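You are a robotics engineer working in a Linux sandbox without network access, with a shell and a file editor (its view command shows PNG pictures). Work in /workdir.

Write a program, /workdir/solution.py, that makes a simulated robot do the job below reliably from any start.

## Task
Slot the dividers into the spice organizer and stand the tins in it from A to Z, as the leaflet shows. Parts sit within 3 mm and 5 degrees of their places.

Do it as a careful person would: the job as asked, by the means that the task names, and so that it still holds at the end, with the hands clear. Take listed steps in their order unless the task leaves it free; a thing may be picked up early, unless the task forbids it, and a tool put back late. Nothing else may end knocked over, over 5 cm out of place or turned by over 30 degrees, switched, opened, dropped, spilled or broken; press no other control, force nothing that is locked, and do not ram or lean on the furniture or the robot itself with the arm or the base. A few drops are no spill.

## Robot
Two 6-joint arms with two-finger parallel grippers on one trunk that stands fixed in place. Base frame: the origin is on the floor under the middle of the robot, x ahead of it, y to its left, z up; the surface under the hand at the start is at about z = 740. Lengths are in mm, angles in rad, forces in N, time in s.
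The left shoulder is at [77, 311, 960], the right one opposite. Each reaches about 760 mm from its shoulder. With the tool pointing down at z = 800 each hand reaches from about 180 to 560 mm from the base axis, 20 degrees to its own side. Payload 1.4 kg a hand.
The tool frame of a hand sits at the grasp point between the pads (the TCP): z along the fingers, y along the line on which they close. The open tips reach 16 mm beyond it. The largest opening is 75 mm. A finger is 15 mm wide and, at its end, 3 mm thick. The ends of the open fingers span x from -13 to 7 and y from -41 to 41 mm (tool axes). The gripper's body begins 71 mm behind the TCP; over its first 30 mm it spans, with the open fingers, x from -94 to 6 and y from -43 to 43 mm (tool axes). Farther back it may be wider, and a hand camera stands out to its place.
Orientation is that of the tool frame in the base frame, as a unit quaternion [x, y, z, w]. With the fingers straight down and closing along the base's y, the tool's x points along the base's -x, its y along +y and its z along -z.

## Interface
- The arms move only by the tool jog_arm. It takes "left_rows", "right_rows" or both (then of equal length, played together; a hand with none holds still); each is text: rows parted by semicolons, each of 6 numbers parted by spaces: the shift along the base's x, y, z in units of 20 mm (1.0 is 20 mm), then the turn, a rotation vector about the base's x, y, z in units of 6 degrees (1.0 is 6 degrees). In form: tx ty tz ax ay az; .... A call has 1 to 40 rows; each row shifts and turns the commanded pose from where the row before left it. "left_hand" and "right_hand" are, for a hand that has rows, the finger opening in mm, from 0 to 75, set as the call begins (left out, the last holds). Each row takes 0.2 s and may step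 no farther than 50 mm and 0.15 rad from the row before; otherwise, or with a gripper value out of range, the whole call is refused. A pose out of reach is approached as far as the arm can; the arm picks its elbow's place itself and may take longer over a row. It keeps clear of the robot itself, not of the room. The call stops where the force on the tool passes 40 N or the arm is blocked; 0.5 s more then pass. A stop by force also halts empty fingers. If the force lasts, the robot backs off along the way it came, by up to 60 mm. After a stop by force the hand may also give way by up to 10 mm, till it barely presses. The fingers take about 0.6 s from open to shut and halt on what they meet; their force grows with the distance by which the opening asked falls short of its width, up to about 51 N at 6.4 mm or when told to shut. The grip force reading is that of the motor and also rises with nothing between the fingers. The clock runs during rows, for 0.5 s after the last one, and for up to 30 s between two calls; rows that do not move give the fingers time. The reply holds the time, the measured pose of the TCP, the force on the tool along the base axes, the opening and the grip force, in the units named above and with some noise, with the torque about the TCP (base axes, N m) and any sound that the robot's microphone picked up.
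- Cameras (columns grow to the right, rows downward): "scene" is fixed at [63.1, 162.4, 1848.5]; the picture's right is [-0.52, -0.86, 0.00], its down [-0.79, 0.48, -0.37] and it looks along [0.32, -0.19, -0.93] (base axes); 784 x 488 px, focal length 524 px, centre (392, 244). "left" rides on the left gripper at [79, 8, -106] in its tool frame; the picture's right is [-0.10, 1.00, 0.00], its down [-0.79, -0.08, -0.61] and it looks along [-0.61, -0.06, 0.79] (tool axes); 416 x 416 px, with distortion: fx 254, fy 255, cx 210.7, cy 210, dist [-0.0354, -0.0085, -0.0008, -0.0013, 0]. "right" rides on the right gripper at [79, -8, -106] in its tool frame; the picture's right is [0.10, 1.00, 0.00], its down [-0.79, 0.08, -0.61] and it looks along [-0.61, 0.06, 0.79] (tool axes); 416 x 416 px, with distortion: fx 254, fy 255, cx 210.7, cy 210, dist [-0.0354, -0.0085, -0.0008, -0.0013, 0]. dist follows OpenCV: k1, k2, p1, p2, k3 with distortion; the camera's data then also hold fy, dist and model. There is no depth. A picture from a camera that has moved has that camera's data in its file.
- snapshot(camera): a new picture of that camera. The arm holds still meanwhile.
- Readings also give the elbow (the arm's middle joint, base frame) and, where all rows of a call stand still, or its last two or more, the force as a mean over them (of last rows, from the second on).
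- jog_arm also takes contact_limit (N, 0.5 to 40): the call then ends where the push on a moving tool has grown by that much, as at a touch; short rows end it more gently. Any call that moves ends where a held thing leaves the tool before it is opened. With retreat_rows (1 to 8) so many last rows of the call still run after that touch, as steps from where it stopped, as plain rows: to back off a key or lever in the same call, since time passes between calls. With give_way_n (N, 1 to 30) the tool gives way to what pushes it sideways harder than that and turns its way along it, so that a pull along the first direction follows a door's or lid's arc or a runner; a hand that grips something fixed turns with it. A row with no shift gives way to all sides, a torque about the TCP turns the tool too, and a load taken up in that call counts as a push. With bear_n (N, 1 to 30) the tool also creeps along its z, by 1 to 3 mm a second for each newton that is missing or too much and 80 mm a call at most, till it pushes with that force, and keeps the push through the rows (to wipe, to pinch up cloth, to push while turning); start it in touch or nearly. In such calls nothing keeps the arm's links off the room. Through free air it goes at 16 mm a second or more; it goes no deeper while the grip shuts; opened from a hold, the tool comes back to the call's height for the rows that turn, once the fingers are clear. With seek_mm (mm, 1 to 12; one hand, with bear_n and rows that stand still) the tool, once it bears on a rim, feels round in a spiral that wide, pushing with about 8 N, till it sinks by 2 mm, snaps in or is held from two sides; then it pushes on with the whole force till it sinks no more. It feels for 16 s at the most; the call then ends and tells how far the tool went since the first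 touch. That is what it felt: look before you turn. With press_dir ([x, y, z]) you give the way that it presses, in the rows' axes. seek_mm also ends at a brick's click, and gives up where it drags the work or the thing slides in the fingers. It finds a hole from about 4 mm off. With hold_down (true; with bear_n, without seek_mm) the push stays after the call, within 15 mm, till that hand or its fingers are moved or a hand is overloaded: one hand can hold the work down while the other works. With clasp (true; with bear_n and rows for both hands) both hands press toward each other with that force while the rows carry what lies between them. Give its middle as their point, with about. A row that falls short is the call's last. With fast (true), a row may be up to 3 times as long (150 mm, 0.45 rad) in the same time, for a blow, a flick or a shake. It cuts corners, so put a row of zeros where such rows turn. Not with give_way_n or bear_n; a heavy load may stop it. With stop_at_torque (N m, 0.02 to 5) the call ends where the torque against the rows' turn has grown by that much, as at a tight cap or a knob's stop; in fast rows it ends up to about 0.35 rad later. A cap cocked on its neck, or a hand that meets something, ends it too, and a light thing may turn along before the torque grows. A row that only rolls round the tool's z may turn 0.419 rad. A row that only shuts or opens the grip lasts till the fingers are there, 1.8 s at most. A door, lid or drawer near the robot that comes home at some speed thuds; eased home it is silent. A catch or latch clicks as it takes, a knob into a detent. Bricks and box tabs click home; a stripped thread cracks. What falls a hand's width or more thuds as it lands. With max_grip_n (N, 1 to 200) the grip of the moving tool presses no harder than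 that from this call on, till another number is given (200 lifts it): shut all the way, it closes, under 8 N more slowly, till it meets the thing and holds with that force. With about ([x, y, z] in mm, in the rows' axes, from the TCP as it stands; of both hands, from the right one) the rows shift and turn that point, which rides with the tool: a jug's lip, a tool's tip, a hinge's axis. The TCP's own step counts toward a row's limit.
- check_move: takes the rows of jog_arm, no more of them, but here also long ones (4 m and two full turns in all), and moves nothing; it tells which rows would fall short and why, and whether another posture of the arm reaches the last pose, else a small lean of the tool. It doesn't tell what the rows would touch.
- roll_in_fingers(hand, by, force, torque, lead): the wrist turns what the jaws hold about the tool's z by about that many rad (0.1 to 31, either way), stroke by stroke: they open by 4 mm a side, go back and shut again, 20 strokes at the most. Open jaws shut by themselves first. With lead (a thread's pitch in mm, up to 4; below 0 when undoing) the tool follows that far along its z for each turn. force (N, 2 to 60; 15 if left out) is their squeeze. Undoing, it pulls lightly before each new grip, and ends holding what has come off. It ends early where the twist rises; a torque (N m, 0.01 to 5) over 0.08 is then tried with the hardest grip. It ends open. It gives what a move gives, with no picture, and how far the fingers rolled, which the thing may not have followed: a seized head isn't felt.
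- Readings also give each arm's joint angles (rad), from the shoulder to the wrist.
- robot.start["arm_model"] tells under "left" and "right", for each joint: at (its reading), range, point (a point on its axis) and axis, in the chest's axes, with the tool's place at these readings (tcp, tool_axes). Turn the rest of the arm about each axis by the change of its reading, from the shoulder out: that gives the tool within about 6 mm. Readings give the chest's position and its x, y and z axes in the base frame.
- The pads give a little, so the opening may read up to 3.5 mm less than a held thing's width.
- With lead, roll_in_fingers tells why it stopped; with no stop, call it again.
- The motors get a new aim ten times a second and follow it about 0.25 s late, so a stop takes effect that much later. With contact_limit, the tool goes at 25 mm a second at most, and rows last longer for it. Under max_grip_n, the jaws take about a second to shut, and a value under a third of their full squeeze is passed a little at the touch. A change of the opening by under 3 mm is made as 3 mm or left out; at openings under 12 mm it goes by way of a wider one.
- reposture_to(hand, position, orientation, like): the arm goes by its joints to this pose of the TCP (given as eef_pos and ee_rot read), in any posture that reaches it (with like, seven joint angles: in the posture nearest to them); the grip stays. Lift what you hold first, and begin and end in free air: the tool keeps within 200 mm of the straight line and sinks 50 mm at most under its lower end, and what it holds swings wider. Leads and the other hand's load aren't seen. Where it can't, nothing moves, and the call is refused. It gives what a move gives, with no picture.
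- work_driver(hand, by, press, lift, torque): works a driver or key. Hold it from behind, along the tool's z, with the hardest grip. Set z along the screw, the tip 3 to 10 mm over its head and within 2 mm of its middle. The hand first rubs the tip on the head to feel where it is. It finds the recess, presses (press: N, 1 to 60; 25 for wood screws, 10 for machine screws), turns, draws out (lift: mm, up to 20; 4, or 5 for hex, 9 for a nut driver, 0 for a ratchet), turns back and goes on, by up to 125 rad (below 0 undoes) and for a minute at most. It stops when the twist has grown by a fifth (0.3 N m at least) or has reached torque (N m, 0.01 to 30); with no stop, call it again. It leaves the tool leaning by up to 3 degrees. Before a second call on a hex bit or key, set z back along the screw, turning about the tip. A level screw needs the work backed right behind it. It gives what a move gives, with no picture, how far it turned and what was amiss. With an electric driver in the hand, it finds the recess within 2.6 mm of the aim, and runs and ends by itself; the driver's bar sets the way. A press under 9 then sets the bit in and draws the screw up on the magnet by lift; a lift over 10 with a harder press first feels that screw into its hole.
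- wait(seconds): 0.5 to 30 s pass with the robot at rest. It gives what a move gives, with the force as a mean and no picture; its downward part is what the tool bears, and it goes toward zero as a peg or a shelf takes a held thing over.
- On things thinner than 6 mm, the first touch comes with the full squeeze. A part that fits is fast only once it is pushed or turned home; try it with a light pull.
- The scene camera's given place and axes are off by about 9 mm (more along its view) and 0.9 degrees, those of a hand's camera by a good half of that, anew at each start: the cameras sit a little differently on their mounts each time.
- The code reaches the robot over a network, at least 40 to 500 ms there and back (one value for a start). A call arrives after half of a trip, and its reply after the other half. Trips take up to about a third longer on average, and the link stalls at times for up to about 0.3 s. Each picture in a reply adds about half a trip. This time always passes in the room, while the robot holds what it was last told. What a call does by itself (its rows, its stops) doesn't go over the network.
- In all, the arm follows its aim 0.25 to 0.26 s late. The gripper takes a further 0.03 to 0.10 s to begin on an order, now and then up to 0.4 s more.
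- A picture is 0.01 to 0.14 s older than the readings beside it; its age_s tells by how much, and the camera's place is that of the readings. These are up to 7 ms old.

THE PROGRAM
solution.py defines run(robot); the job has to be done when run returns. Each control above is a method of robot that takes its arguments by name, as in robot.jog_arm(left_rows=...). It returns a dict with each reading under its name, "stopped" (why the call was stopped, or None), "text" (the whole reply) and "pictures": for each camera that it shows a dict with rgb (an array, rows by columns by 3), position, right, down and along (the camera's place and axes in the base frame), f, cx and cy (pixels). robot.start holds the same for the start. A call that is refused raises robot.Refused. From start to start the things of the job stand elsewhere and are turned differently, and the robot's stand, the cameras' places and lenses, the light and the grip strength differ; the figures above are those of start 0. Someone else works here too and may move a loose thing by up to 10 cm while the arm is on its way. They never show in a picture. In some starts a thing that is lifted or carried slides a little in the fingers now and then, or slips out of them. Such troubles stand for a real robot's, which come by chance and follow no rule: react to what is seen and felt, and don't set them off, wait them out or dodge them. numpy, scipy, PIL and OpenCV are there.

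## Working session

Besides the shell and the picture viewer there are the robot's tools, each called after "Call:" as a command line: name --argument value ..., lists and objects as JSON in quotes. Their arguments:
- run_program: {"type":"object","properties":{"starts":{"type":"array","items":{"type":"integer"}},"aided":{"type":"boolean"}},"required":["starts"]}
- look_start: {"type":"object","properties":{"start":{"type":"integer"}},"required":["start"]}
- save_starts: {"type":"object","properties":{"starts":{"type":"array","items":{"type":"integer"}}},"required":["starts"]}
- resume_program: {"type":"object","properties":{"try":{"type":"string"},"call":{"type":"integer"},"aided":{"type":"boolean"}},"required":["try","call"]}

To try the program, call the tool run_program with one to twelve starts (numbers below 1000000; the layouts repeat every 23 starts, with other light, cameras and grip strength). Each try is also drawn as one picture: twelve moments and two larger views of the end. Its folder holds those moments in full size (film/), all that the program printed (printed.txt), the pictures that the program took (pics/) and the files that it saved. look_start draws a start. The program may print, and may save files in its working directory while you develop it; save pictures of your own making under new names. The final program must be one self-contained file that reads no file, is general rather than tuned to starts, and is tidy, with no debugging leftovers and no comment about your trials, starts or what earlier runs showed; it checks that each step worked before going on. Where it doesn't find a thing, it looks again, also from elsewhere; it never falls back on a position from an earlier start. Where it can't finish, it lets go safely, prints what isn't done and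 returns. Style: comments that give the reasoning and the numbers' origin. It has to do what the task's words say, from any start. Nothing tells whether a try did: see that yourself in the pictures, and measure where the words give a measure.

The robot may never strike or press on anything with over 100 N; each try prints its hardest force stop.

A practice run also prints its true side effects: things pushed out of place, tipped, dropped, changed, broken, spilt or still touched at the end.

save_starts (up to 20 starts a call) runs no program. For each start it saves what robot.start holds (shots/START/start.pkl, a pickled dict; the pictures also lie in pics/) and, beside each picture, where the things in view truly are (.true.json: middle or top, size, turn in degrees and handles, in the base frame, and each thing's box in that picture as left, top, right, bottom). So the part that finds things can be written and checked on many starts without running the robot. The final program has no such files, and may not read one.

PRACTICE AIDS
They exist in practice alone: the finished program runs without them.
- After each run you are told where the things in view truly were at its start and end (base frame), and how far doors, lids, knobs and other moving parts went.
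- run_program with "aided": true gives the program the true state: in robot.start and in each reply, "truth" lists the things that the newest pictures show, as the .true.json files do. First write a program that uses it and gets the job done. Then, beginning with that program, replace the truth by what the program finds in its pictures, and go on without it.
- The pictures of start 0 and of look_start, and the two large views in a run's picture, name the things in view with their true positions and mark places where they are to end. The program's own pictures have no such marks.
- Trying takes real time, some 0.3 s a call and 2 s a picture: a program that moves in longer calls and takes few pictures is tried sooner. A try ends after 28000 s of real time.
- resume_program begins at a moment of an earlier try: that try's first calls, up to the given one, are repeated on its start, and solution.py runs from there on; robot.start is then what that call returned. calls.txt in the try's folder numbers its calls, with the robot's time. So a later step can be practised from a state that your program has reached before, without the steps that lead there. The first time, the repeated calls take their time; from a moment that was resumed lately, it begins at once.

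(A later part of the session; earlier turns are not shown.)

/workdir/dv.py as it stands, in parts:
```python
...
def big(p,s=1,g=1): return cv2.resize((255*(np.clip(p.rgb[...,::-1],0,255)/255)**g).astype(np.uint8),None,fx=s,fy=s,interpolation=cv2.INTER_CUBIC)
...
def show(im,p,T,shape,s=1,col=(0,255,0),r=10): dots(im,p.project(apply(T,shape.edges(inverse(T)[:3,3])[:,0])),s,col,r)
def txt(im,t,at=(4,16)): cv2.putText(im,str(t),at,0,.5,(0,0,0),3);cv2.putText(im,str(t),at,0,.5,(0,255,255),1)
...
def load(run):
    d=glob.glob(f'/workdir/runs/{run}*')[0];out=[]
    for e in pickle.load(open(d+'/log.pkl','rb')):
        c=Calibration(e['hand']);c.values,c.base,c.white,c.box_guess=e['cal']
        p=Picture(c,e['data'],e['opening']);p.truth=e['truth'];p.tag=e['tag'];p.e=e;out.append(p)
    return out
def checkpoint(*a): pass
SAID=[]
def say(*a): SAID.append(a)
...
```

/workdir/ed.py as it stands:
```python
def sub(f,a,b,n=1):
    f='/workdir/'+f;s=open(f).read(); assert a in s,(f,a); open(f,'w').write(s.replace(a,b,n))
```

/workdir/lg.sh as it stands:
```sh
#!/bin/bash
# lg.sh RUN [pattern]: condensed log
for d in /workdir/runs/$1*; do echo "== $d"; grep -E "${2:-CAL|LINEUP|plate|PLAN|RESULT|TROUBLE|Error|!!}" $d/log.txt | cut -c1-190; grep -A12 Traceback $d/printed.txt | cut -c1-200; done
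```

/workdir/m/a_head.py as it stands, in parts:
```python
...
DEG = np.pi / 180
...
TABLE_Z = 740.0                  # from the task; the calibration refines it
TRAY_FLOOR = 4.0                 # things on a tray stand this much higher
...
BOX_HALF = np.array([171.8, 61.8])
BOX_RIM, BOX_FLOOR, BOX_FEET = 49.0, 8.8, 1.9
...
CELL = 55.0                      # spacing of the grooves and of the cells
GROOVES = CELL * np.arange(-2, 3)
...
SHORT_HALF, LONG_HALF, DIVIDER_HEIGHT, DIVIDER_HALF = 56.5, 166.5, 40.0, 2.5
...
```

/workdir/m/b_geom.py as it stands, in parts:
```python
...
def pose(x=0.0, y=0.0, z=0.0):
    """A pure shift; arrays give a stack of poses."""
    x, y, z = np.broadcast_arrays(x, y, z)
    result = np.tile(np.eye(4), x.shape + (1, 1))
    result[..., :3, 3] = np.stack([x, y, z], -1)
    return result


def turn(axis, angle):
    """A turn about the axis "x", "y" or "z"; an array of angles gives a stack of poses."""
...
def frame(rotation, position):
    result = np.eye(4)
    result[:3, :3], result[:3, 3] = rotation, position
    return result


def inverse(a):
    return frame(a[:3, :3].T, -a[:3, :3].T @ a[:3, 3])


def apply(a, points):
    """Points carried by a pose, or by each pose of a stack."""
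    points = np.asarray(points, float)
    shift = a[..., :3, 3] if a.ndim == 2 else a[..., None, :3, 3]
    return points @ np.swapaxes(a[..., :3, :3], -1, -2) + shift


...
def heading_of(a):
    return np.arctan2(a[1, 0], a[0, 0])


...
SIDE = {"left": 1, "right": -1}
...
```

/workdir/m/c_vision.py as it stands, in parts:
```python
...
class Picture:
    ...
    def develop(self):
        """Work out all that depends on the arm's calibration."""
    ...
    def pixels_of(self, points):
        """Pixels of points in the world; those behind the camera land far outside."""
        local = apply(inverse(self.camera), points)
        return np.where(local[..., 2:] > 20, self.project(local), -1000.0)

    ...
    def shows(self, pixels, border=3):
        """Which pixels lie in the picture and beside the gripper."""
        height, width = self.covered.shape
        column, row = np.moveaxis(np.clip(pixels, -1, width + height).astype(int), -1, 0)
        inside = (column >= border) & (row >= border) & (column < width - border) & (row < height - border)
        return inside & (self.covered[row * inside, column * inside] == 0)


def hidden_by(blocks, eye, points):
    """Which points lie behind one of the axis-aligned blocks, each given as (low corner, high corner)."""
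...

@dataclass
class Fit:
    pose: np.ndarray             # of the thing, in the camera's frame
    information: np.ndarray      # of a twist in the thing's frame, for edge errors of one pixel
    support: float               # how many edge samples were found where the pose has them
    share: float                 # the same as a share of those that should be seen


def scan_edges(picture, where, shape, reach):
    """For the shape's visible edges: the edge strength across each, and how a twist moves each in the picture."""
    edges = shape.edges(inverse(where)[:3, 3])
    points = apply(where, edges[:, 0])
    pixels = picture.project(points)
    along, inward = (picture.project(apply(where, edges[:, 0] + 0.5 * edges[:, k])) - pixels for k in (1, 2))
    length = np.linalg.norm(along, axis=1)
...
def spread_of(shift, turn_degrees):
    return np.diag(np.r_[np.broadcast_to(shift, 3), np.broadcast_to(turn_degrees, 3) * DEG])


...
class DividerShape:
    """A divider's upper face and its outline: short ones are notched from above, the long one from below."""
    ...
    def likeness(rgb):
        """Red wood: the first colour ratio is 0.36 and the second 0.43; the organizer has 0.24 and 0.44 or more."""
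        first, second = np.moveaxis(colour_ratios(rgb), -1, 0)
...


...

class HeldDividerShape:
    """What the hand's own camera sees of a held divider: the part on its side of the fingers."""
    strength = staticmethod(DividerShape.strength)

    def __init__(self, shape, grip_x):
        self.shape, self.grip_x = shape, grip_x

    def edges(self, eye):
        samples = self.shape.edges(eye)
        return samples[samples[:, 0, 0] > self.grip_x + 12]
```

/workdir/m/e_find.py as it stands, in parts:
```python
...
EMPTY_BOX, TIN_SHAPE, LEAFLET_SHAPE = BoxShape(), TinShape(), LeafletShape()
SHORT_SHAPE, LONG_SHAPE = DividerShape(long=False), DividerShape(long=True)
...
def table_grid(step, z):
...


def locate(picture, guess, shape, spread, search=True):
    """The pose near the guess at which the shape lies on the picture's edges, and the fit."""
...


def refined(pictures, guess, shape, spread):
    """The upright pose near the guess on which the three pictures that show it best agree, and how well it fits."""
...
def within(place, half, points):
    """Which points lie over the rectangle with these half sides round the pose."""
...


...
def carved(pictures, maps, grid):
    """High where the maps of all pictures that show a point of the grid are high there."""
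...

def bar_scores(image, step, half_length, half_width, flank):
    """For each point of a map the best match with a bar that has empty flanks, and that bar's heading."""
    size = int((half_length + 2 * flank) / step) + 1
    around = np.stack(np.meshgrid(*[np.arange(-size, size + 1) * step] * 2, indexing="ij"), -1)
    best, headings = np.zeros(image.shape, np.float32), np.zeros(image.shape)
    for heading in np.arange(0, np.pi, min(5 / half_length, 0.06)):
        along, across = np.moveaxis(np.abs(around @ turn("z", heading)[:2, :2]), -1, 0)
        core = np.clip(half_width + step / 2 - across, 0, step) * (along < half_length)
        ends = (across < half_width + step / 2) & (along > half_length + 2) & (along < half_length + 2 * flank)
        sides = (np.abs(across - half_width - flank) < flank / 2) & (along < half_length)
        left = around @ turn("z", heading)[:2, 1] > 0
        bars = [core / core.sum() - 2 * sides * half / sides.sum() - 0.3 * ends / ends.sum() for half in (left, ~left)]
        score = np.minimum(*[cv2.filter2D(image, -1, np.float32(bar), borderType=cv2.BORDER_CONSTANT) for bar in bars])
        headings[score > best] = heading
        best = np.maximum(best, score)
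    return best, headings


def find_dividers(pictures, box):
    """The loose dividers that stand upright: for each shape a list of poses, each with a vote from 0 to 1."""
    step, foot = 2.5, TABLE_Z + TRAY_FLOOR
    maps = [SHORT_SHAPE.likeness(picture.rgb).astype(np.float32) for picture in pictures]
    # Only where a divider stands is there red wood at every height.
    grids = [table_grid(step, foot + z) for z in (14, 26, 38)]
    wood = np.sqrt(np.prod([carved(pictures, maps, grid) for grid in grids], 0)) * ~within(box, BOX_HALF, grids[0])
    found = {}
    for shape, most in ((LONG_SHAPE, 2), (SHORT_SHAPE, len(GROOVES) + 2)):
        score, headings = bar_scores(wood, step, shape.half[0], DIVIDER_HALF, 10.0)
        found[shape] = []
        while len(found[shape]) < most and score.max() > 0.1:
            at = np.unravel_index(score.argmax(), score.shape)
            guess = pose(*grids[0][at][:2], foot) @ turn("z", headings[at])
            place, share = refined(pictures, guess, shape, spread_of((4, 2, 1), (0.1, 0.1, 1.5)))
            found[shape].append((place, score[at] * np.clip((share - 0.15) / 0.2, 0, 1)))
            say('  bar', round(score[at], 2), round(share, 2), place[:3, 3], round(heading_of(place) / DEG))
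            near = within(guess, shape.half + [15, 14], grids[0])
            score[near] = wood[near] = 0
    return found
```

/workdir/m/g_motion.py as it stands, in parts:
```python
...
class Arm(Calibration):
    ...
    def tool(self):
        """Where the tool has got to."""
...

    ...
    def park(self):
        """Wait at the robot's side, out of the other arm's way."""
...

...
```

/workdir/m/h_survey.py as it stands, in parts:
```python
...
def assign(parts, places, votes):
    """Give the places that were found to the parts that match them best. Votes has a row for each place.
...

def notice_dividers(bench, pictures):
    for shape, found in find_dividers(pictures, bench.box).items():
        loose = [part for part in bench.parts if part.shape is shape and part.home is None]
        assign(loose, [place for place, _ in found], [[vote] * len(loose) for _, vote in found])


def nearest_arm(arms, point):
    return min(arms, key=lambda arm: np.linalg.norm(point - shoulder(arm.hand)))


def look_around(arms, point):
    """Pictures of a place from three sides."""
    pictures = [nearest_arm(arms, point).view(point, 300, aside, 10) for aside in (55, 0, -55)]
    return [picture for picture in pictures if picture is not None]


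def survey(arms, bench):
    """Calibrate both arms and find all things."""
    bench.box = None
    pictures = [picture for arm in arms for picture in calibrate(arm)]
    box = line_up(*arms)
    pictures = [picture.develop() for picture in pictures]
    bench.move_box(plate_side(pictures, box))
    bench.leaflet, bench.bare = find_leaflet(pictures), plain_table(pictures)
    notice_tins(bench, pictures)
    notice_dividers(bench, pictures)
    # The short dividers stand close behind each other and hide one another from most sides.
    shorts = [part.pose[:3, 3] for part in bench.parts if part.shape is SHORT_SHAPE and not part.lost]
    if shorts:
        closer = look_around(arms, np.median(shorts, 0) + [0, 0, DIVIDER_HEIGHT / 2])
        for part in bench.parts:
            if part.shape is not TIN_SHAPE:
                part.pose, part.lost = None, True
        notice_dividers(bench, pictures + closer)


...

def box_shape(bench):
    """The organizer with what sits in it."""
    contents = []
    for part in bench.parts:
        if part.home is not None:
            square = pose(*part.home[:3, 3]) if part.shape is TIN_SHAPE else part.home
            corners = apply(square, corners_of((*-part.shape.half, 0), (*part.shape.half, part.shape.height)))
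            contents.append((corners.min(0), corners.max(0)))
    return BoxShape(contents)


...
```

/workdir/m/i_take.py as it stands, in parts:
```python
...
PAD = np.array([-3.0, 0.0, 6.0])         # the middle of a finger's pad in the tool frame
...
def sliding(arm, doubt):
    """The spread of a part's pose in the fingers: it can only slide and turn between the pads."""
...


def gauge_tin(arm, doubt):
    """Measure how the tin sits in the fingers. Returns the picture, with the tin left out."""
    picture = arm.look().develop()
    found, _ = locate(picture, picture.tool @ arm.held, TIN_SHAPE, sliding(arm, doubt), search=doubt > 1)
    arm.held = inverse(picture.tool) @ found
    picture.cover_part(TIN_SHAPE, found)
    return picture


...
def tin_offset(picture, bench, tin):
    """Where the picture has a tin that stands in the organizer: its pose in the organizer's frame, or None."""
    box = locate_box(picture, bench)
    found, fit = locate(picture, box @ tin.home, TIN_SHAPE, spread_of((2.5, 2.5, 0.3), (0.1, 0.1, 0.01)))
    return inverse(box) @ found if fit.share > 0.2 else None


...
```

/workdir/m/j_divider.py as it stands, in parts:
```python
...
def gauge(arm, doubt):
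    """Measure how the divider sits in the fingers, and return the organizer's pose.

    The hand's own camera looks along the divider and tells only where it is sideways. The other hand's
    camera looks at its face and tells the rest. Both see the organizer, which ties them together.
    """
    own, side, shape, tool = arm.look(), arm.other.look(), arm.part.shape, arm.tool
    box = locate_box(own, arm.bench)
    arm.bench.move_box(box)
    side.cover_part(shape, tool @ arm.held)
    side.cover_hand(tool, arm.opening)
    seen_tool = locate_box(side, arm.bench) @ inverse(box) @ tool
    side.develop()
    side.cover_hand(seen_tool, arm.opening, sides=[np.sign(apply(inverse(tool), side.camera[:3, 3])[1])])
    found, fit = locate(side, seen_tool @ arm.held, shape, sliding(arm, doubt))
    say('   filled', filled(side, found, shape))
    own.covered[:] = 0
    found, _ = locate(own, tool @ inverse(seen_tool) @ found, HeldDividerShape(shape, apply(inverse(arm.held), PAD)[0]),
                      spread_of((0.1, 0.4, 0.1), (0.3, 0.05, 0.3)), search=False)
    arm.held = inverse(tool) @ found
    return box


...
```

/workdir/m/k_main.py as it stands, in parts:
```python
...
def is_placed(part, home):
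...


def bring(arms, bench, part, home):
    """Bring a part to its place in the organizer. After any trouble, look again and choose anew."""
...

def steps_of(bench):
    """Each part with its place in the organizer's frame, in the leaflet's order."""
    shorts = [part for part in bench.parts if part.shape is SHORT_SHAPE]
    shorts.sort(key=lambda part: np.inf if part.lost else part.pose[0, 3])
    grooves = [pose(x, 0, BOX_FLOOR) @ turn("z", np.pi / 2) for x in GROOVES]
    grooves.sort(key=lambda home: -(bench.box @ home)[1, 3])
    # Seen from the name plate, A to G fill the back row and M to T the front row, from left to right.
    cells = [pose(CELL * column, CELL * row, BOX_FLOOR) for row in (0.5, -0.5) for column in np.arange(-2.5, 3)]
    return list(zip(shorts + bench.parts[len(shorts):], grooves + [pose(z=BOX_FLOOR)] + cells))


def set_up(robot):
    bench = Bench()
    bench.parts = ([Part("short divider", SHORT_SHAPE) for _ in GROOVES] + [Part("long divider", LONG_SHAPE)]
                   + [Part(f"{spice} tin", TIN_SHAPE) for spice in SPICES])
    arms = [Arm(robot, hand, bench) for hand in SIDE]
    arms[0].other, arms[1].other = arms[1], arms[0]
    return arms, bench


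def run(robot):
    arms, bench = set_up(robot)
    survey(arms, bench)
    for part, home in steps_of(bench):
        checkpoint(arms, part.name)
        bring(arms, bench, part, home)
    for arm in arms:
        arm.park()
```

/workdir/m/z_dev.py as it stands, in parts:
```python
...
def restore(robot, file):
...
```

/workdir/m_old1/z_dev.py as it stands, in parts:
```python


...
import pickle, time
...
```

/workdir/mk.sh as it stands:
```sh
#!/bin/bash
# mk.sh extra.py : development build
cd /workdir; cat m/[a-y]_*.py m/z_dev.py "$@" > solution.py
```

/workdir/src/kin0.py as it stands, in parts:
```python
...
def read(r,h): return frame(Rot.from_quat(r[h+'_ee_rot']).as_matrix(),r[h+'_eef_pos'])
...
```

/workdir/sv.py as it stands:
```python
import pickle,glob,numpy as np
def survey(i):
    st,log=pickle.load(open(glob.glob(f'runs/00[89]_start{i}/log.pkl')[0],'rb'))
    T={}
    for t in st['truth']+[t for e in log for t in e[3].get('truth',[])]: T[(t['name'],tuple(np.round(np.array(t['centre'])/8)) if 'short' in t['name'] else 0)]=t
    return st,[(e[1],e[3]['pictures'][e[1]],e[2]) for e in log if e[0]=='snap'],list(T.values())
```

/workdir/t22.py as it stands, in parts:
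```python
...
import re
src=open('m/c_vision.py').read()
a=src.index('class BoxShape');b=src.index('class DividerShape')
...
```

```bash
cd /workdir && grep -A8 PLAN runs/030_start0/log.txt | grep -E "PLAN|Divider|filled|grasp" | cut -c1-120 | head -40; grep -B7 -A1 "CHECKPOINT" runs/030_start0/log.txt | grep -E "ends|CHECK|depth|Divider" | cut -c1-150; ls -la --time-style=full-iso runs/030_start0/*.pkl
```

```text
PLAN short divider right lean 5 x 0.0 cost 0.7 True [ 349.15 -438.92]
   fit DividerShape 27 0.48 85 [-1.35  0.1  -0.36 -0.06  0.09 -0.21]
   filled 0.9792851534756747
   fit DividerShape 28 0.51 88 [ 1.34 -0.4   1.92  0.29  0.01  0.2 ]
   filled 0.9698137456720526
  at grasp [-1.8   0.38 -3.27  0.06  0.01 -0.37]
PLAN short divider right lean 5 x 0.0 cost 0.7 True [ 385.23 -438.89]
   fit DividerShape 39 0.44 78 [-1.48  0.35  0.11  0.11 -0.04 -0.16]
   filled 0.9818181818181818
   fit DividerShape 40 0.51 89 [ 2.03 -0.65  1.    0.32  0.06  0.28]
   filled 0.9715613625266335
  at grasp [-2.14 -0.09 -1.36  0.14  0.28 -0.53]
PLAN short divider right lean 5 x 0.0 cost 0.7 True [ 421.22 -438.73]
   fit DividerShape 51 0.47 82 [-1.47  0.51 -0.86  0.07  0.11 -0.41]
   filled 0.9779115850275213
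   fit DividerShape 52 0.58 101 [ 0.07 -0.17 -0.6   0.51 -0.03  0.01]
   filled 0.949163124778054
  at grasp [-1.39  0.64  1.12 -0.07 -0.23 -0.41]
PLAN short divider right lean 5 x 0.0 cost 0.7 True [ 457.21 -438.77]
   fit DividerShape 63 0.54 95 [-1.27  0.48 -1.47  0.12  0.11 -0.26]
   filled 0.9783714988014914
   fit DividerShape 64 0.51 87 [ 2.02 -0.6   2.11  0.25  0.07  0.16]
   filled 0.9324982383034446
  at grasp [-1.76  1.06 -0.59 -0.09  0.07 -0.21]
PLAN short divider right lean 25 x 0.0 cost 2.4 True [ 568.01 -545.8 ]
   fit DividerShape 80 0.63 70 [ 5.64  1.27 -1.53  0.   -0.01  3.8 ]
   filled 0.9818181818181818
   fit DividerShape 81 0.43 73 [ 0.61 -2.12 -1.04 -0.04 -0.02 -0.08]
   filled 0.684256952459162
  at grasp [-0.69  1.44  0.66 -0.01 -0.24  0.33]
PLAN short divider right lean 35 x 0.0 cost 1.2 True [ 561.7  -544.57]
   fit DividerShape 107 0.37 43 [-2.65  0.    2.47  0.   -1.1   0.  ]
   filled 0.9761904761904762
   fit HeldDividerShape 106 0.11 8 [ 0.    0.24 -0.   -0.04  0.    0.08]
PLAN short divider right lean 45 x 15.0 cost 4.8 True [ 561.7  -544.57]
   fit DividerShape 131 0.34 40 [-6.01  0.03  2.38  0.    5.2  -0.  ]
   filled 0.9722222222222222
   fit HeldDividerShape 130 0.05 3 [ 0.   -0.1   0.    0.02  0.   -0.05]
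PLAN short divider right lean 40 x 28.0 cost 8.3 True [ 561.7  -544.57]
   fit DividerShape 155 0.38 48 [-6.63  0.02  5.16  0.    5.21 -0.  ]
   fit DividerShape 25 0.12 20 [ 3.61 -0.39  0.08  0.   -0.   -0.55]
CHECKPOINT 55 short divider pic 27 t 125
   fit DividerShape 38 0.37 45 [-1.59 -0.04 -1.65 -0.01  0.18 -0.  ]
   fit HeldDividerShape 37 0.33 24 [ 0.02 -0.21 -0.    0.12  0.   -0.07]
  ends [ -1.9  -0.3 -42.   -1.9  -0.7 -41.6] F [0.02 0.49 5.9 ] held [ 3.05 30.04] -3.6
CHECKPOINT 85 short divider pic 39 t 183
   fit DividerShape 50 0.37 43 [-1.54 -0.03 -1.21 -0.   -0.75  0.  ]
   fit HeldDividerShape 49 0.26 19 [ 0.   -0.09  0.    0.08  0.   -0.06]
  ends [ -1.6  -0.5 -40.7  -1.6  -0.3 -41.8] F [-0.29 -0.17  5.8 ] held [ 2.86 31.13] -5.1
CHECKPOINT 115 short divider pic 51 t 234
   fit DividerShape 62 0.43 52 [-3.64 -0.01 -2.25 -0.01  0.35  0.  ]
   fit HeldDividerShape 61 0.34 24 [ 0.   -0.21  0.    0.05 -0.   -0.15]
  ends [ -3.5  -0.4 -42.7  -3.5  -0.3 -41.9] F [0.67 0.71 6.9 ] held [ 4.19 32.37] -3.1
CHECKPOINT 145 short divider pic 63 t 285
   fit DividerShape 74 0.35 42 [-3.03 -0.02 -1.21 -0.01 -0.16  0.  ]
   fit HeldDividerShape 73 0.31 23 [ 0.   -0.15  0.    0.1  -0.   -0.06]
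  ends [ -3.4  -0.1 -41.2  -3.4  -0.2 -41.4] F [-0.71 -0.39  7.41] held [ 4.51 31.4 ] -4.6
CHECKPOINT 175 short divider pic 75 t 336
   fit DividerShape 75 0.11 44 [ 7.62 -4.76 -0.63  0.01  0.02 -3.33]
-rw-r--r-- 1 agent agent   1172617 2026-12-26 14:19:51.988503362 +0000 runs/030_start0/cp115.pkl
-rw-r--r-- 1 agent agent   1172776 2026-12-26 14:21:00.848174154 +0000 runs/030_start0/cp145.pkl
-rw-r--r-- 1 agent agent   1172935 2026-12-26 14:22:04.003777007 +0000 runs/030_start0/cp175.pkl
-rw-r--r-- 1 agent agent   1172140 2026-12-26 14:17:16.680422187 +0000 runs/030_start0/cp55.pkl
-rw-r--r-- 1 agent agent   1172458 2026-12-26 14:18:39.295153038 +0000 runs/030_start0/cp85.pkl
-rw-r--r-- 1 agent agent 107237513 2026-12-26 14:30:21.959371096 +0000 runs/030_start0/log.pkl
```

```bash
cd /workdir && python3 - <<'E'
from ed import sub
s=open('m/e_find.py').read()
s=s[:s.index('def find_dividers')]+'''def red_wood_map(pictures):
    """A grid on the table, and a map of it that is high only where there is red wood at every height of a divider."""
    maps = [DividerShape.likeness(picture.rgb).astype(np.float32) for picture in pictures]
    layers = [carved(pictures, maps, table_grid(BAR_STEP, TABLE_Z + TRAY_FLOOR + z)) for z in (14, 26, 38)]
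    return table_grid(BAR_STEP, TABLE_Z + TRAY_FLOOR), np.sqrt(np.prod(layers, 0))


def find_dividers(pictures, grid, wood, shape, most):
    """Poses of standing dividers of this shape, each with a vote from 0 to 1."""
    score, headings = bar_scores(wood, shape.half[0], DIVIDER_HALF, 10.0)
    found = []
    for _ in range(most + 6):
        at = np.unravel_index(score.argmax(), score.shape)
        if len(found) == most or score[at] < 0.15:
            break
        guess = pose(*grid[at]) @ turn("z", headings[at])
        place, share = refined(pictures, guess, shape, spread_of((4, 2, 1), (0.1, 0.1, 1.5)))
        # Where an end is out of view, this may be a piece of something longer.
        ends = apply(place, [(side * (shape.half[0] + 15), 0, DIVIDER_HEIGHT) for side in (1, -1)])
        whole = sum(picture.shows(picture.pixels_of(ends)) for picture in pictures).min() >= 2
        say('  bar', round(score[at], 2), round(share, 2), whole, place[:3, 3], round(heading_of(place) / DEG))
        if whole and share > 0.3 and score[at] * share > 0.12:
            found.append((place, score[at]))
        score[within(guess, shape.half + [15, 14], grid)] = 0
    return found
'''
s=s.replace('''def bar_scores(image, step, half_length, half_width, flank):
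    """For each point of a map the best match with a bar that has empty flanks, and that bar's heading."""
    size''','''BAR_STEP = 2.5


def bar_scores(image, half_length, half_width, flank):
    """For each point of a map the best match with a bar that has empty flanks, and that bar's heading."""
    step = BAR_STEP
    size''')
open('m/e_find.py','w').write(s)
s=open('m/h_survey.py').read()
a=s.index('def notice_dividers');b=s.index('def nearest_arm')
s=s[:a]+'''def notice_dividers(bench, pictures):
    """The same for the loose dividers; the long one first, since a piece of it looks like a short one."""
    grid, wood = red_wood_map(pictures)
    wood[within(bench.box, BOX_HALF, grid)] = 0
    for shape in (LONG_SHAPE, SHORT_SHAPE):
        loose = [part for part in bench.parts if part.shape is shape and part.home is None]
        found = find_dividers(pictures, grid, wood, shape, len(loose))
        assign(loose, [place for place, _ in found], [[vote] * len(loose) for _, vote in found])
        for part in loose:
            if not part.lost:
                wood[within(part.pose, shape.half + 10, grid)] = 0


'''+s[b:]
s=s.replace('''    shorts = [part.pose[:3, 3] for part in bench.parts if part.shape is SHORT_SHAPE and not part.lost]
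    if shorts:
        closer = look_around(arms, np.median(shorts, 0) + [0, 0, DIVIDER_HEIGHT / 2])
        for part in bench.parts:
            if part.shape is not TIN_SHAPE:
                part.pose, part.lost = None, True
        notice_dividers(bench, pictures + closer)
''','''    shorts = [part for part in bench.parts if part.shape is SHORT_SHAPE and not part.lost]
    if 0 < len(shorts) < len(GROOVES):
        middle = np.median([part.pose[:3, 3] for part in shorts], 0) + [0, 0, DIVIDER_HEIGHT / 2]
        notice_dividers(bench, pictures + look_around(arms, middle))
''')
open('m/h_survey.py','w').write(s)
s=open('m/c_vision.py').read()
s=s[:s.index('class HeldDividerShape')]+'''@dataclass
class Partly:
    """What is left to see of a shape behind blocks. The pose is that of the shape in the blocks' frame."""
    shape: object
    blocks: list
    pose: np.ndarray

    def edges(self, eye):
        samples = self.shape.edges(eye)
        return samples[~hidden_by(self.blocks, apply(self.pose, eye), apply(self.pose, samples[:, 0]))]

    def strength(self, profiles):
        return self.shape.strength(profiles)
'''
open('m/c_vision.py','w').write(s)
f='m/j_divider.py'
sub(f,'''    found, fit = locate(side, seen_tool @ arm.held, shape, sliding(arm, doubt))
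''','''    outside = Partly(shape, box_shape(arm.bench).blocks, inverse(box) @ tool @ arm.held)
    found, fit = locate(side, seen_tool @ arm.held, outside, sliding(arm, doubt))
''')
sub(f,'''    found, _ = locate(own, tool @ inverse(seen_tool) @ found, HeldDividerShape(shape, apply(inverse(arm.held), PAD)[0]),
''','''    before_fingers = Partly(shape, [((-300, -20, -20), (12, 20, 60))], pose(-apply(inverse(arm.held), PAD)[0]))
    found, _ = locate(own, tool @ inverse(seen_tool) @ found, before_fingers,
''')
f='m/i_take.py'
sub(f,'''    found, fit = locate(picture, box @ tin.home, TIN_SHAPE, spread_of((2.5, 2.5, 0.3), (0.1, 0.1, 0.01)))
''','''    outside = Partly(TIN_SHAPE, box_shape(bench, but=tin).blocks, tin.home)
    found, fit = locate(picture, box @ tin.home, outside, spread_of((2.5, 2.5, 0.3), (0.1, 0.1, 0.01)))
''')
sub(f,'''    found, _ = locate(picture, picture.tool @ arm.held, TIN_SHAPE, sliding(arm, doubt), search=doubt > 1)
''','''    outside = Partly(TIN_SHAPE, box_shape(arm.bench).blocks, inverse(arm.bench.box) @ picture.tool @ arm.held)
    found, _ = locate(picture, picture.tool @ arm.held, outside, sliding(arm, doubt), search=doubt > 1)
''')
sub('m/h_survey.py','def box_shape(bench):','def box_shape(bench, but=None):')
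sub('m/h_survey.py','''        if part.home is not None:
            square''','''        if part.home is not None and part is not but:
            square''')
s=open('dv.py').read()
s+='''
class R0:
    start={h+'_ee_rot':[0,1,0,0] for h in SIDE}|{h+'_eef_pos':[260,460*SIDE[h],970] for h in SIDE}|{h+'_gripper_width':75 for h in SIDE}
def bench_at(p):
    arms,b=set_up(R0);b.box,b.leaflet=p.e['box'],p.e['leaflet']
    for q,v in zip(b.parts,p.e['parts']): q.pose,q.lost,q.home=v
    return b
def final_cal(P,n=None):
    """give the survey pictures their arm's final calibration"""
    for h in SIDE:
        last=[p for p in P if p.e['hand']==h and p.e['leaflet'] is not None][0].arm
        for p in P[:n]:
            if p.e['hand']==h: p.arm=last;p.develop()
def said():
    for s in SAID:
        if s[0]!='   fit': print(*s)
    SAID.clear()
'''
open('dv.py','w').write(s)
E
cat > t43.py <<'E'
from dv import *
P=load('030');final_cal(P,24);b=bench_at(P[24])
for q in b.parts: q.pose,q.lost=None,True
t0=time.time();notice_dividers(b,P[:24]);print(time.time()-t0);said();notice_dividers(b,P[:27]);said()
print('only closer');
for q in b.parts: q.pose,q.lost=None,True
notice_dividers(b,P[24:27]);said()
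E
python3 t43.py
```

```text
4.009637355804443
  bar 0.77 0.53 True [ 455.82 -547.64  743.77] 0
  SEEN long divider [ 455.82 -547.64  743.77] vote 0.77 other 0.0 
  bar 0.74 0.69 True [ 350.43 -439.55  744.12] 90
  bar 0.71 0.36 True [ 314.61 -440.7   744.29] 91
  bar 0.68 0.61 True [ 386.74 -439.23  744.18] 91
  bar 0.65 0.37 True [ 456.99 -437.    744.08] 91
  bar 0.63 0.71 True [ 422.01 -438.83  744.02] 91
  SEEN short divider [ 350.43 -439.55  744.12] vote 0.74 other 0.74 
  SEEN short divider [ 314.61 -440.7   744.29] vote 0.71 other 0.71 
  SEEN short divider [ 386.74 -439.23  744.18] vote 0.68 other 0.68 
  SEEN short divider [ 456.99 -437.    744.08] vote 0.65 other 0.65 
  SEEN short divider [ 422.01 -438.83  744.02] vote 0.63 other 0.63 
  bar 0.8 0.53 True [ 455.83 -547.74  743.58] 0
  bar 0.84 0.59 True [ 313.07 -439.14  744.15] 90
  bar 0.84 0.65 True [ 385.23 -438.89  744.01] 90
  bar 0.82 0.57 True [ 349.15 -438.92  744.29] 90
  bar 0.76 0.7 True [ 421.22 -438.73  743.86] 90
  bar 0.72 0.65 True [ 457.21 -438.77  743.62] 90
only closer
  bar 0.86 0.53 True [ 455.54 -547.98  743.83] 1
  SEEN long divider [ 455.54 -547.98  743.83] vote 0.86 other 0.0 
  bar 0.91 0.65 True [ 385.23 -438.89  744.01] 90
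  bar 0.89 0.59 True [ 313.07 -439.14  744.15] 90
  bar 0.88 0.57 True [ 349.15 -438.92  744.29] 90
  bar 0.82 0.7 True [ 421.22 -438.73  743.86] 90
  bar 0.76 0.65 True [ 457.21 -438.77  743.62] 90
  SEEN short divider [ 385.23 -438.89  744.01] vote 0.91 other 0.91 
  SEEN short divider [ 313.07 -439.14  744.15] vote 0.89 other 0.89 
  SEEN short divider [ 349.15 -438.92  744.29] vote 0.88 other 0.88 
  SEEN short divider [ 421.22 -438.73  743.86] vote 0.82 other 0.82 
  SEEN short divider [ 457.21 -438.77  743.62] vote 0.76 other 0.76 
```

```bash
cd /workdir && python3 - <<'E'
s=open('m/k_main.py').read()
a=s.index('def steps_of');b=s.index('def set_up')
s=s[:a]+'''def steps_of(bench):
    """The name of each part with its place in the organizer's frame, in the leaflet's order."""
    grooves = [pose(x, 0, BOX_FLOOR) @ turn("z", np.pi / 2) for x in GROOVES]
    grooves.sort(key=lambda home: -(bench.box @ home)[1, 3])
    # Seen from the name plate, A to G fill the back row and M to T the front row, from left to right.
    cells = [pose(CELL * column, CELL * row, BOX_FLOOR) for row in (0.5, -0.5) for column in np.arange(-2.5, 3)]
    return list(zip([part.name for part in bench.parts], grooves + [pose(z=BOX_FLOOR)] + cells))


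def open_steps(bench):
    return [(name, home) for name, home in steps_of(bench)
            if not any(part.name == name and is_placed(part, home) for part in bench.parts)]


def assemble(arms, bench):
    for name, home in open_steps(bench):
        alike = [part for part in bench.parts if part.name == name]
        part = min(alike, key=lambda part: (part.home is not None, part.lost or False, part.lost or part.pose[0, 3]))
        checkpoint(arms, part.name)
        bring(arms, bench, part, home)


'''+s[b:]
s=s[:s.index("    for part, home in steps_of(bench):\n        checkpoint")]+'''    assemble(arms, bench)
    for arm in arms:
        arm.park()
'''
open('m/k_main.py','w').write(s)
E
cat > x8.py <<'E'
def main(robot):
    robot.n=175
    arms,bench=restore(robot,'/workdir/runs/030_start0/cp175.pkl')
    for p in bench.parts:
        if p.pose is None: p.pose=pose(340,-400,744)
    assemble(arms,bench)
    for a in arms: a.park()
E
./mk.sh x8.py
```

```text
(no output)
```

Call:
resume_program --try "030_start0" --call 175 --aided true

```text
start 0: the program ran to its end; ended at 804 s after 278 calls; force stops 0; side effects: none; picture: runs/031_start0/film.png
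truly, at the start (base frame, mm): spice organizer middle [408.0, -143.0, 764.0], turned 99.0 degrees; short divider middle [307.0, -440.0, 764.0], turned -90.0 degrees; short divider middle [343.0, -440.0, 764.0], turned -90.0 degrees; short divider middle [379.0, -440.0, 764.0], turned -90.0 degrees; short divider middle [415.0, -440.0, 764.0], turned -90.0 degrees; short divider middle [451.0, -440.0, 764.0], turned -90.0 degrees; long divider middle [449.0, -548.0, 764.0], turned 0.0 degrees; anise tin middle [682.0, 105.0, 775.0], turned 100.0 degrees; basil tin middle [567.0, 232.0, 779.0], turned -173.0 degrees; chili tin middle [563.0, -414.0, 779.0], turned 144.0 degrees; dill tin middle [417.0, 188.0, 779.0], turned 39.0 degrees; fennel tin middle [564.0, -478.0, 779.0], turned -171.0 degrees; ginger tin middle [312.0, 164.0, 779.0], turned -142.0 degrees; mace tin middle [572.0, -181.0, 775.0], turned -56.0 degrees; nutmeg tin middle [584.0, -336.0, 775.0], turned 97.0 degrees; oregano tin middle [566.0, 397.0, 775.0], turned 159.0 degrees
truly, at the end (base frame, mm): spice organizer middle [408.0, -143.0, 764.0], turned 99.0 degrees; short divider middle [425.0, -251.0, 769.0], turned 9.0 degrees; short divider middle [392.0, -34.0, 769.0], turned 9.0 degrees; short divider middle [400.0, -88.0, 769.0], turned 8.0 degrees; short divider middle [408.0, -142.0, 769.0], turned 9.0 degrees; short divider middle [417.0, -197.0, 769.0], turned 9.0 degrees; long divider middle [409.0, -143.0, 769.0], turned 99.0 degrees; anise tin middle [399.0, -281.0, 784.0], turned -41.0 degrees; basil tin middle [567.0, 232.0, 779.0], turned -173.0 degrees; chili tin middle [563.0, -414.0, 779.0], turned 144.0 degrees; dill tin middle [417.0, 188.0, 779.0], turned 39.0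 degrees; fennel tin middle [564.0, -478.0, 779.0], turned -171.0 degrees; ginger tin middle [312.0, 164.0, 779.0], turned -142.0 degrees; mace tin middle [572.0, -181.0, 775.0], turned -56.0 degrees; nutmeg tin middle [584.0, -336.0, 775.0], turned 97.0 degrees; oregano tin middle [566.0, 397.0, 775.0], turned 159.0 degrees
the anise tin is not where it was; looking again
the anise tin slipped out of the fingers; looking again
```

```bash
cd /workdir; ./lg.sh 031 "PLAN|RESULT|TROUBLE|Error|!!|SEEN|bar|grasp|low|down"
```

```text
== /workdir/runs/031_start0
  bar 0.9 0.52 False [ 456.54 -548.51  743.82] 1
  bar 0.31 0.45 False [ 314.49 -531.32  744.04] 90
  bar 0.31 0.27 False [ 313.   -330.01  743.98] 90
  bar 0.29 0.26 False [ 283.31 -549.86  744.21] 0
  bar 0.28 0.28 False [ 641.04 -547.71  743.82] -180
  bar 0.2 0.04 False [ 237.72 -317.45  744.06] 96
  bar 0.19 0.03 False [ 240.   -162.5   743.99] 84
  bar 0.86 0.65 True [ 313.74 -439.7   743.82] 90
  SEEN short divider [ 313.74 -439.7   743.82] vote 0.86 other 0.0 48
PLAN short divider right lean 5 x 0.0 cost 0.6 True [ 313.74 -439.7 ]
  at grasp [-1.99 -0.04 -2.08 -0.05  0.   -0.09]
RESULT short divider 0 True
PLAN long divider right lean 10 x -22.0 cost 4.0 True [ 455.83 -547.74]
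  SEEN nutmeg tin [ 581.57 -345.66  741.72] vote 0.17 other 0.02 14
  at grasp [ 2.51  1.01 -1.87 -0.03 -0.32  0.05]
RESULT long divider 0 True
PLAN anise tin left lean 55 x 0.0 cost 4.0 True [684.67 106.5 ]
TROUBLE the anise tin is not where it was
  SEEN anise tin [679.67 107.21 741.79] vote 0.33 other 0.01 5
PLAN anise tin left lean 55 x 0.0 cost 4.0 True [679.67 107.21]
  SEEN anise tin [685.94 106.3  741.71] vote 0.07 other 0.01 6
  at grasp [ 1.1  -0.18  1.16 -0.09 -0.14  0.22]
  low [ 1.83 -0.39  8.44 -0.15 -0.52 -0.13]
  down 3 [ 0.51 -2.04  3.71] [-2.    1.67  0.76  0.27  0.35 -0.04]
RESULT anise tin [-1.94  1.09  0.02]
PLAN anise tin right lean 0 x 0.0 cost 2.3 True [ 405.92 -284.13]
  SEEN turmeric tin [566.2  -29.85 742.37] vote 0.53 other 0.03 14
  SEEN anise tin [ 410.73 -281.02  742.25] vote 0.63 other 0.02 6
  at grasp [-0.11 -0.08 -2.84  0.13 -0.34  0.16]
  low [-1.61 -0.32  8.42 -0.03  0.14 -0.12]
  down 7 [-0.77  0.39  3.4 ] [ 1.2   0.04 -3.61 -0.02 -0.33 -0.11]
RESULT anise tin [1.79 3.94 0.05]
PLAN anise tin right lean 0 x 0.0 cost 2.3 True [ 403.   -281.01]
  SEEN anise tin [ 407.89 -278.71  742.63] vote 0.42 other 0.01 5
  at grasp [ 0.79  0.47 -1.81 -0.1  -0.03 -0.  ]
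  low [ 0.27  1.3   7.43  0.08 -0.18 -0.26]
  down 7 [-0.76  0.13  4.13] [ 1.27  0.47 -2.91  0.17 -0.51  0.08]
RESULT anise tin [2.06 5.07 0.04]
PLAN anise tin right lean 0 x 0.0 cost 2.2 True [ 402.06 -280.8 ]
  SEEN anise tin [ 406.9  -278.27  742.64] vote 0.46 other 0.01 5
  at grasp [ 0.71 -1.36 -1.95 -0.32 -0.17 -0.13]
  low [-1.17  1.58  7.91  0.08  0.08 -0.5 ]
  down 7 [-0.26  0.18  2.9 ] [ 0.14 -0.05 -4.08 -0.06  0.17 -0.14]
RESULT anise tin [1.52 5.8  0.04]
PLAN anise tin right lean 0 x 0.0 cost 2.3 True [ 401.31 -281.62]
  SEEN anise tin [ 406.26 -278.95  742.65] vote 0.45 other 0.01 6
  at grasp [-0.82 -0.56 -0.05  0.01 -0.01  0.35]
  low [-0.04  0.17  5.86  0.07 -0.06 -0.39]
  down 7 [-0.09 -0.31  3.93] [-0.07  0.17 -3.08 -0.16 -0.01  0.09]
RESULT anise tin [0.93 2.8  0.07]
PLAN anise tin right lean 0 x 0.0 cost 2.3 True [ 404.66 -281.64]
  SEEN anise tin [ 408.05 -279.26  742.22] vote 0.25 other 0.01 4
  at grasp [ 0.07 -0.72 -1.88 -0.19 -0.15  0.41]
  low [-2.14  1.51  6.85  0.11  0.24 -0.3 ]
  down 7 [0.38 1.04 4.18] [ 0.16 -1.36 -2.81 -0.31  0.01 -0.28]
RESULT anise tin [3.03 2.12 0.08]
PLAN anise tin right lean 0 x 0.0 cost 2.2 True [ 404.68 -279.52]
  SEEN anise tin [ 410.12 -277.87  742.01] vote 0.36 other 0.01 6
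  at grasp [-2.6  -0.37  0.47  0.13  0.3   0.23]
  low [-2.02 -0.52  7.77 -0.27  0.18 -0.43]
  down 7 [-0.55  0.3   3.73] [ 0.78  0.35 -3.27  0.29 -0.14  0.26]
RESULT anise tin [1.44 3.34 0.06]
PLAN anise tin right lean 0 x 0.0 cost 2.3 True [ 403.67 -281.24]
  SEEN anise tin [ 408.86 -279.17  742.52] vote 0.42 other 0.01 6
  at grasp [ 0.05 -0.01 -0.76  0.03 -0.13  0.01]
!! at call 422 z [ 405.29 -278.54  884.55] the anise tin slipped out of the fingers | stopped in row 6 (right hand): the held thing left the tool; the commanded pose is now the measured one 
TROUBLE the anise tin slipped out of the fingers
  SEEN nutmeg tin [ 589.88 -333.32  742.04] vote 0.55 other 0.06 15
  SEEN anise tin [ 412.99 -281.84  742.64] vote 0.41 other 0.01 5
PLAN anise tin right lean 0 x 0.0 cost 4.7 True [ 412.99 -281.84]
  SEEN anise tin [ 413.04 -284.11  742.78] vote 0.51 other 0.02 2
  at grasp [-2.53 -1.06 -2.81 -0.    0.02 -0.07]
  low [ 1.52  1.33  7.16  0.12 -0.42  0.22]
  down 7 [-0.24  0.7   4.48] [ 0.66 -0.43 -2.52  0.02 -0.1  -0.15]
RESULT anise tin [1.87 2.76 0.06]
TROUBLE FINAL the anise tin could not be brought to its place
```

```bash
cd /workdir && grep -A17 "PLAN anise" runs/031_start0/log.txt | sed -n 22,80p | cut -c1-130; cat > t44.py <<'E'
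from dv import *
P=load(sys.argv[1]);ims=[]
for k in eval(sys.argv[2]):
    p=P[k];s=2;im=big(p,s,g=.8);e=p.e;b=bench_at(p)
    show(im,p,inverse(p.camera)@b.box,box_shape(b),s,(255,255,0),8)
    if e['part']:
        h=P[k+1].e['held'];show(im,p,inverse(p.camera)@p.tool@h,b.parts[e['part']].shape,s,r=16)
    txt(im,f'{k} {p.tag}');ims.append(im[:620])
grid(ims,2)
E
python3 - <<'E'
from dv import *
print([(k,p.tag) for k,p in enumerate(load('031'))][26:50])
E
```

```text
   fit TinShape 37 0.45 32 [-0.02 -0.18  2.34 -0.31 -0.07  0.  ]
  at grasp [-0.11 -0.08 -2.84  0.13 -0.34  0.16]
   fit Partly 38 0.6 29 [ 1.91  0.14  1.76  0.31 -1.09 -0.  ]
   fit BoxShape 38 0.74 371 [-0.33 -1.   -0.89  0.4   0.39 -0.23]
   fit Partly 39 0.6 24 [-0.31 -0.18 -0.1   0.11  0.16 -0.  ]
   fit BoxShape 39 0.71 243 [ 0.49 -0.01 -0.11  0.03  0.08  0.05]
  low [-1.61 -0.32  8.42 -0.03  0.14 -0.12]
  down 7 [-0.77  0.39  3.4 ] [ 1.2   0.04 -3.61 -0.02 -0.33 -0.11]
   fit BoxShape 40 0.71 340 [ 0.28  0.06 -0.64  0.42  0.4   0.01]
   fit Partly 40 0.57 39 [ 4.21  0.98  0.05  0.    0.01 -0.  ]
RESULT anise tin [1.79 3.94 0.05]
PLAN anise tin right lean 0 x 0.0 cost 2.3 True [ 403.   -281.01]
  SEEN anise tin [ 407.89 -278.71  742.63] vote 0.42 other 0.01 5
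   fit TinShape 41 0.35 27 [ 0.64  0.24  1.29 -0.13  0.08 -0.  ]
   fit TinShape 42 0.49 36 [-0.53  0.19  0.93 -0.3  -0.15  0.  ]
  at grasp [ 0.79  0.47 -1.81 -0.1  -0.03 -0.  ]
   fit Partly 43 0.7 34 [ 0.55 -0.03  2.09  0.24 -0.97  0.  ]
   fit BoxShape 43 0.73 369 [ 0.09 -0.19 -1.01  0.37  0.38  0.02]
   fit Partly 44 0.65 25 [-0.01 -0.13 -0.1   0.05 -0.03  0.  ]
   fit BoxShape 44 0.71 233 [-0.12 -0.07 -0.35  0.04  0.06 -0.05]
  low [ 0.27  1.3   7.43  0.08 -0.18 -0.26]
  down 7 [-0.76  0.13  4.13] [ 1.27  0.47 -2.91  0.17 -0.51  0.08]
   fit BoxShape 45 0.71 348 [-0.05  0.3  -0.74  0.46  0.41 -0.01]
   fit Partly 45 0.52 36 [ 5.28  1.46  0.04  0.    0.02 -0.  ]
RESULT anise tin [2.06 5.07 0.04]
PLAN anise tin right lean 0 x 0.0 cost 2.2 True [ 402.06 -280.8 ]
  SEEN anise tin [ 406.9  -278.27  742.64] vote 0.46 other 0.01 5
   fit TinShape 46 0.35 27 [ 0.58  0.24  1.06  0.02  0.11 -0.  ]
   fit TinShape 47 0.41 30 [-0.65  1.41  1.27 -0.15 -0.11  0.  ]
  at grasp [ 0.71 -1.36 -1.95 -0.32 -0.17 -0.13]
   fit Partly 48 0.41 20 [-1.23 -0.36  0.75 -0.08  0.01  0.  ]
   fit BoxShape 48 0.72 365 [-0.17  0.09 -0.86  0.41  0.4  -0.02]
   fit Partly 49 0.49 20 [ 0.07 -0.05 -0.06  0.08 -0.04  0.  ]
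   fit BoxShape 49 0.72 246 [ 1.01  0.33 -0.39  0.03  0.08  0.08]
  low [-1.17  1.58  7.91  0.08  0.08 -0.5 ]
  down 7 [-0.26  0.18  2.9 ] [ 0.14 -0.05 -4.08 -0.06  0.17 -0.14]
   fit BoxShape 50 0.74 356 [ 1.76  0.69 -1.05  0.42  0.41  0.25]
   fit Partly 50 0.51 35 [ 5.53  2.32  0.04  0.    0.02 -0.  ]
RESULT anise tin [1.52 5.8  0.04]
PLAN anise tin right lean 0 x 0.0 cost 2.3 True [ 401.31 -281.62]
  SEEN anise tin [ 406.26 -278.95  742.65] vote 0.45 other 0.01 6
   fit TinShape 51 0.4 31 [ 0.97  0.55  2.   -0.03  0.09  0.  ]
   fit TinShape 52 0.44 31 [-0.12 -0.29  0.35 -0.27 -0.13  0.  ]
  at grasp [-0.82 -0.56 -0.05  0.01 -0.01  0.35]
   fit Partly 53 0.62 32 [ 0.78  0.25  1.87  0.41 -1.13 -0.  ]
   fit BoxShape 53 0.73 368 [ 0.08 -0.25 -0.9   0.38  0.4   0.02]
   fit Partly 54 0.67 24 [ 0.36 -0.1   0.03  0.08 -0.25 -0.  ]
   fit BoxShape 54 0.71 241 [ 1.77  0.76 -0.4   0.03  0.11  0.17]
  low [-0.04  0.17  5.86  0.07 -0.06 -0.39]
  down 7 [-0.09 -0.31  3.93] [-0.07  0.17 -3.08 -0.16 -0.01  0.09]
   fit BoxShape 55 0.72 342 [ 1.38  0.35 -1.05  0.42  0.45  0.16]
   fit Partly 55 0.56 38 [2.79 0.97 0.07 0.01 0.01 0.  ]
RESULT anise tin [0.93 2.8  0.07]
PLAN anise tin right lean 0 x 0.0 cost 2.3 True [ 404.66 -281.64]
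  SEEN anise tin [ 408.05 -279.26  742.22] vote 0.25 other 0.01 4
   fit TinShape 56 0.4 31 [-0.54  0.2   1.72 -0.18 -0.04  0.  ]
   fit TinShape 57 0.47 35 [-0.29  0.11  0.64 -0.21 -0.16  0.  ]
  at grasp [ 0.07 -0.72 -1.88 -0.19 -0.15  0.41]
   fit Partly 58 0.61 30 [ 0.79  0.12  1.84  0.32 -0.98 -0.  ]
[(26, 'gauge<slot_in'), (27, 'take<bring'), (28, 'view<look_around'), (29, 'view<look_around'), (30, 'view<look_around'), (31, 'take<bring'), (32, 'take<bring'), (33, 'gauge_tin<stand_in'), (34, 'gauge_tin<stand_in'), (35, 'stand_in<bring'), (36, 'take<bring'), (37, 'take<bring'), (38, 'gauge_tin<stand_in'), (39, 'gauge_tin<stand_in'), (40, 'stand_in<bring'), (41, 'take<bring'), (42, 'take<bring'), (43, 'gauge_tin<stand_in'), (44, 'gauge_tin<stand_in'), (45, 'stand_in<bring'), (46, 'take<bring'), (47, 'take<bring'), (48, 'gauge_tin<stand_in'), (49, 'gauge_tin<stand_in')]
```

```bash
cd /workdir && python3 t44.py 031 '(27,33,43,44)'
```

```text
(no output)
```

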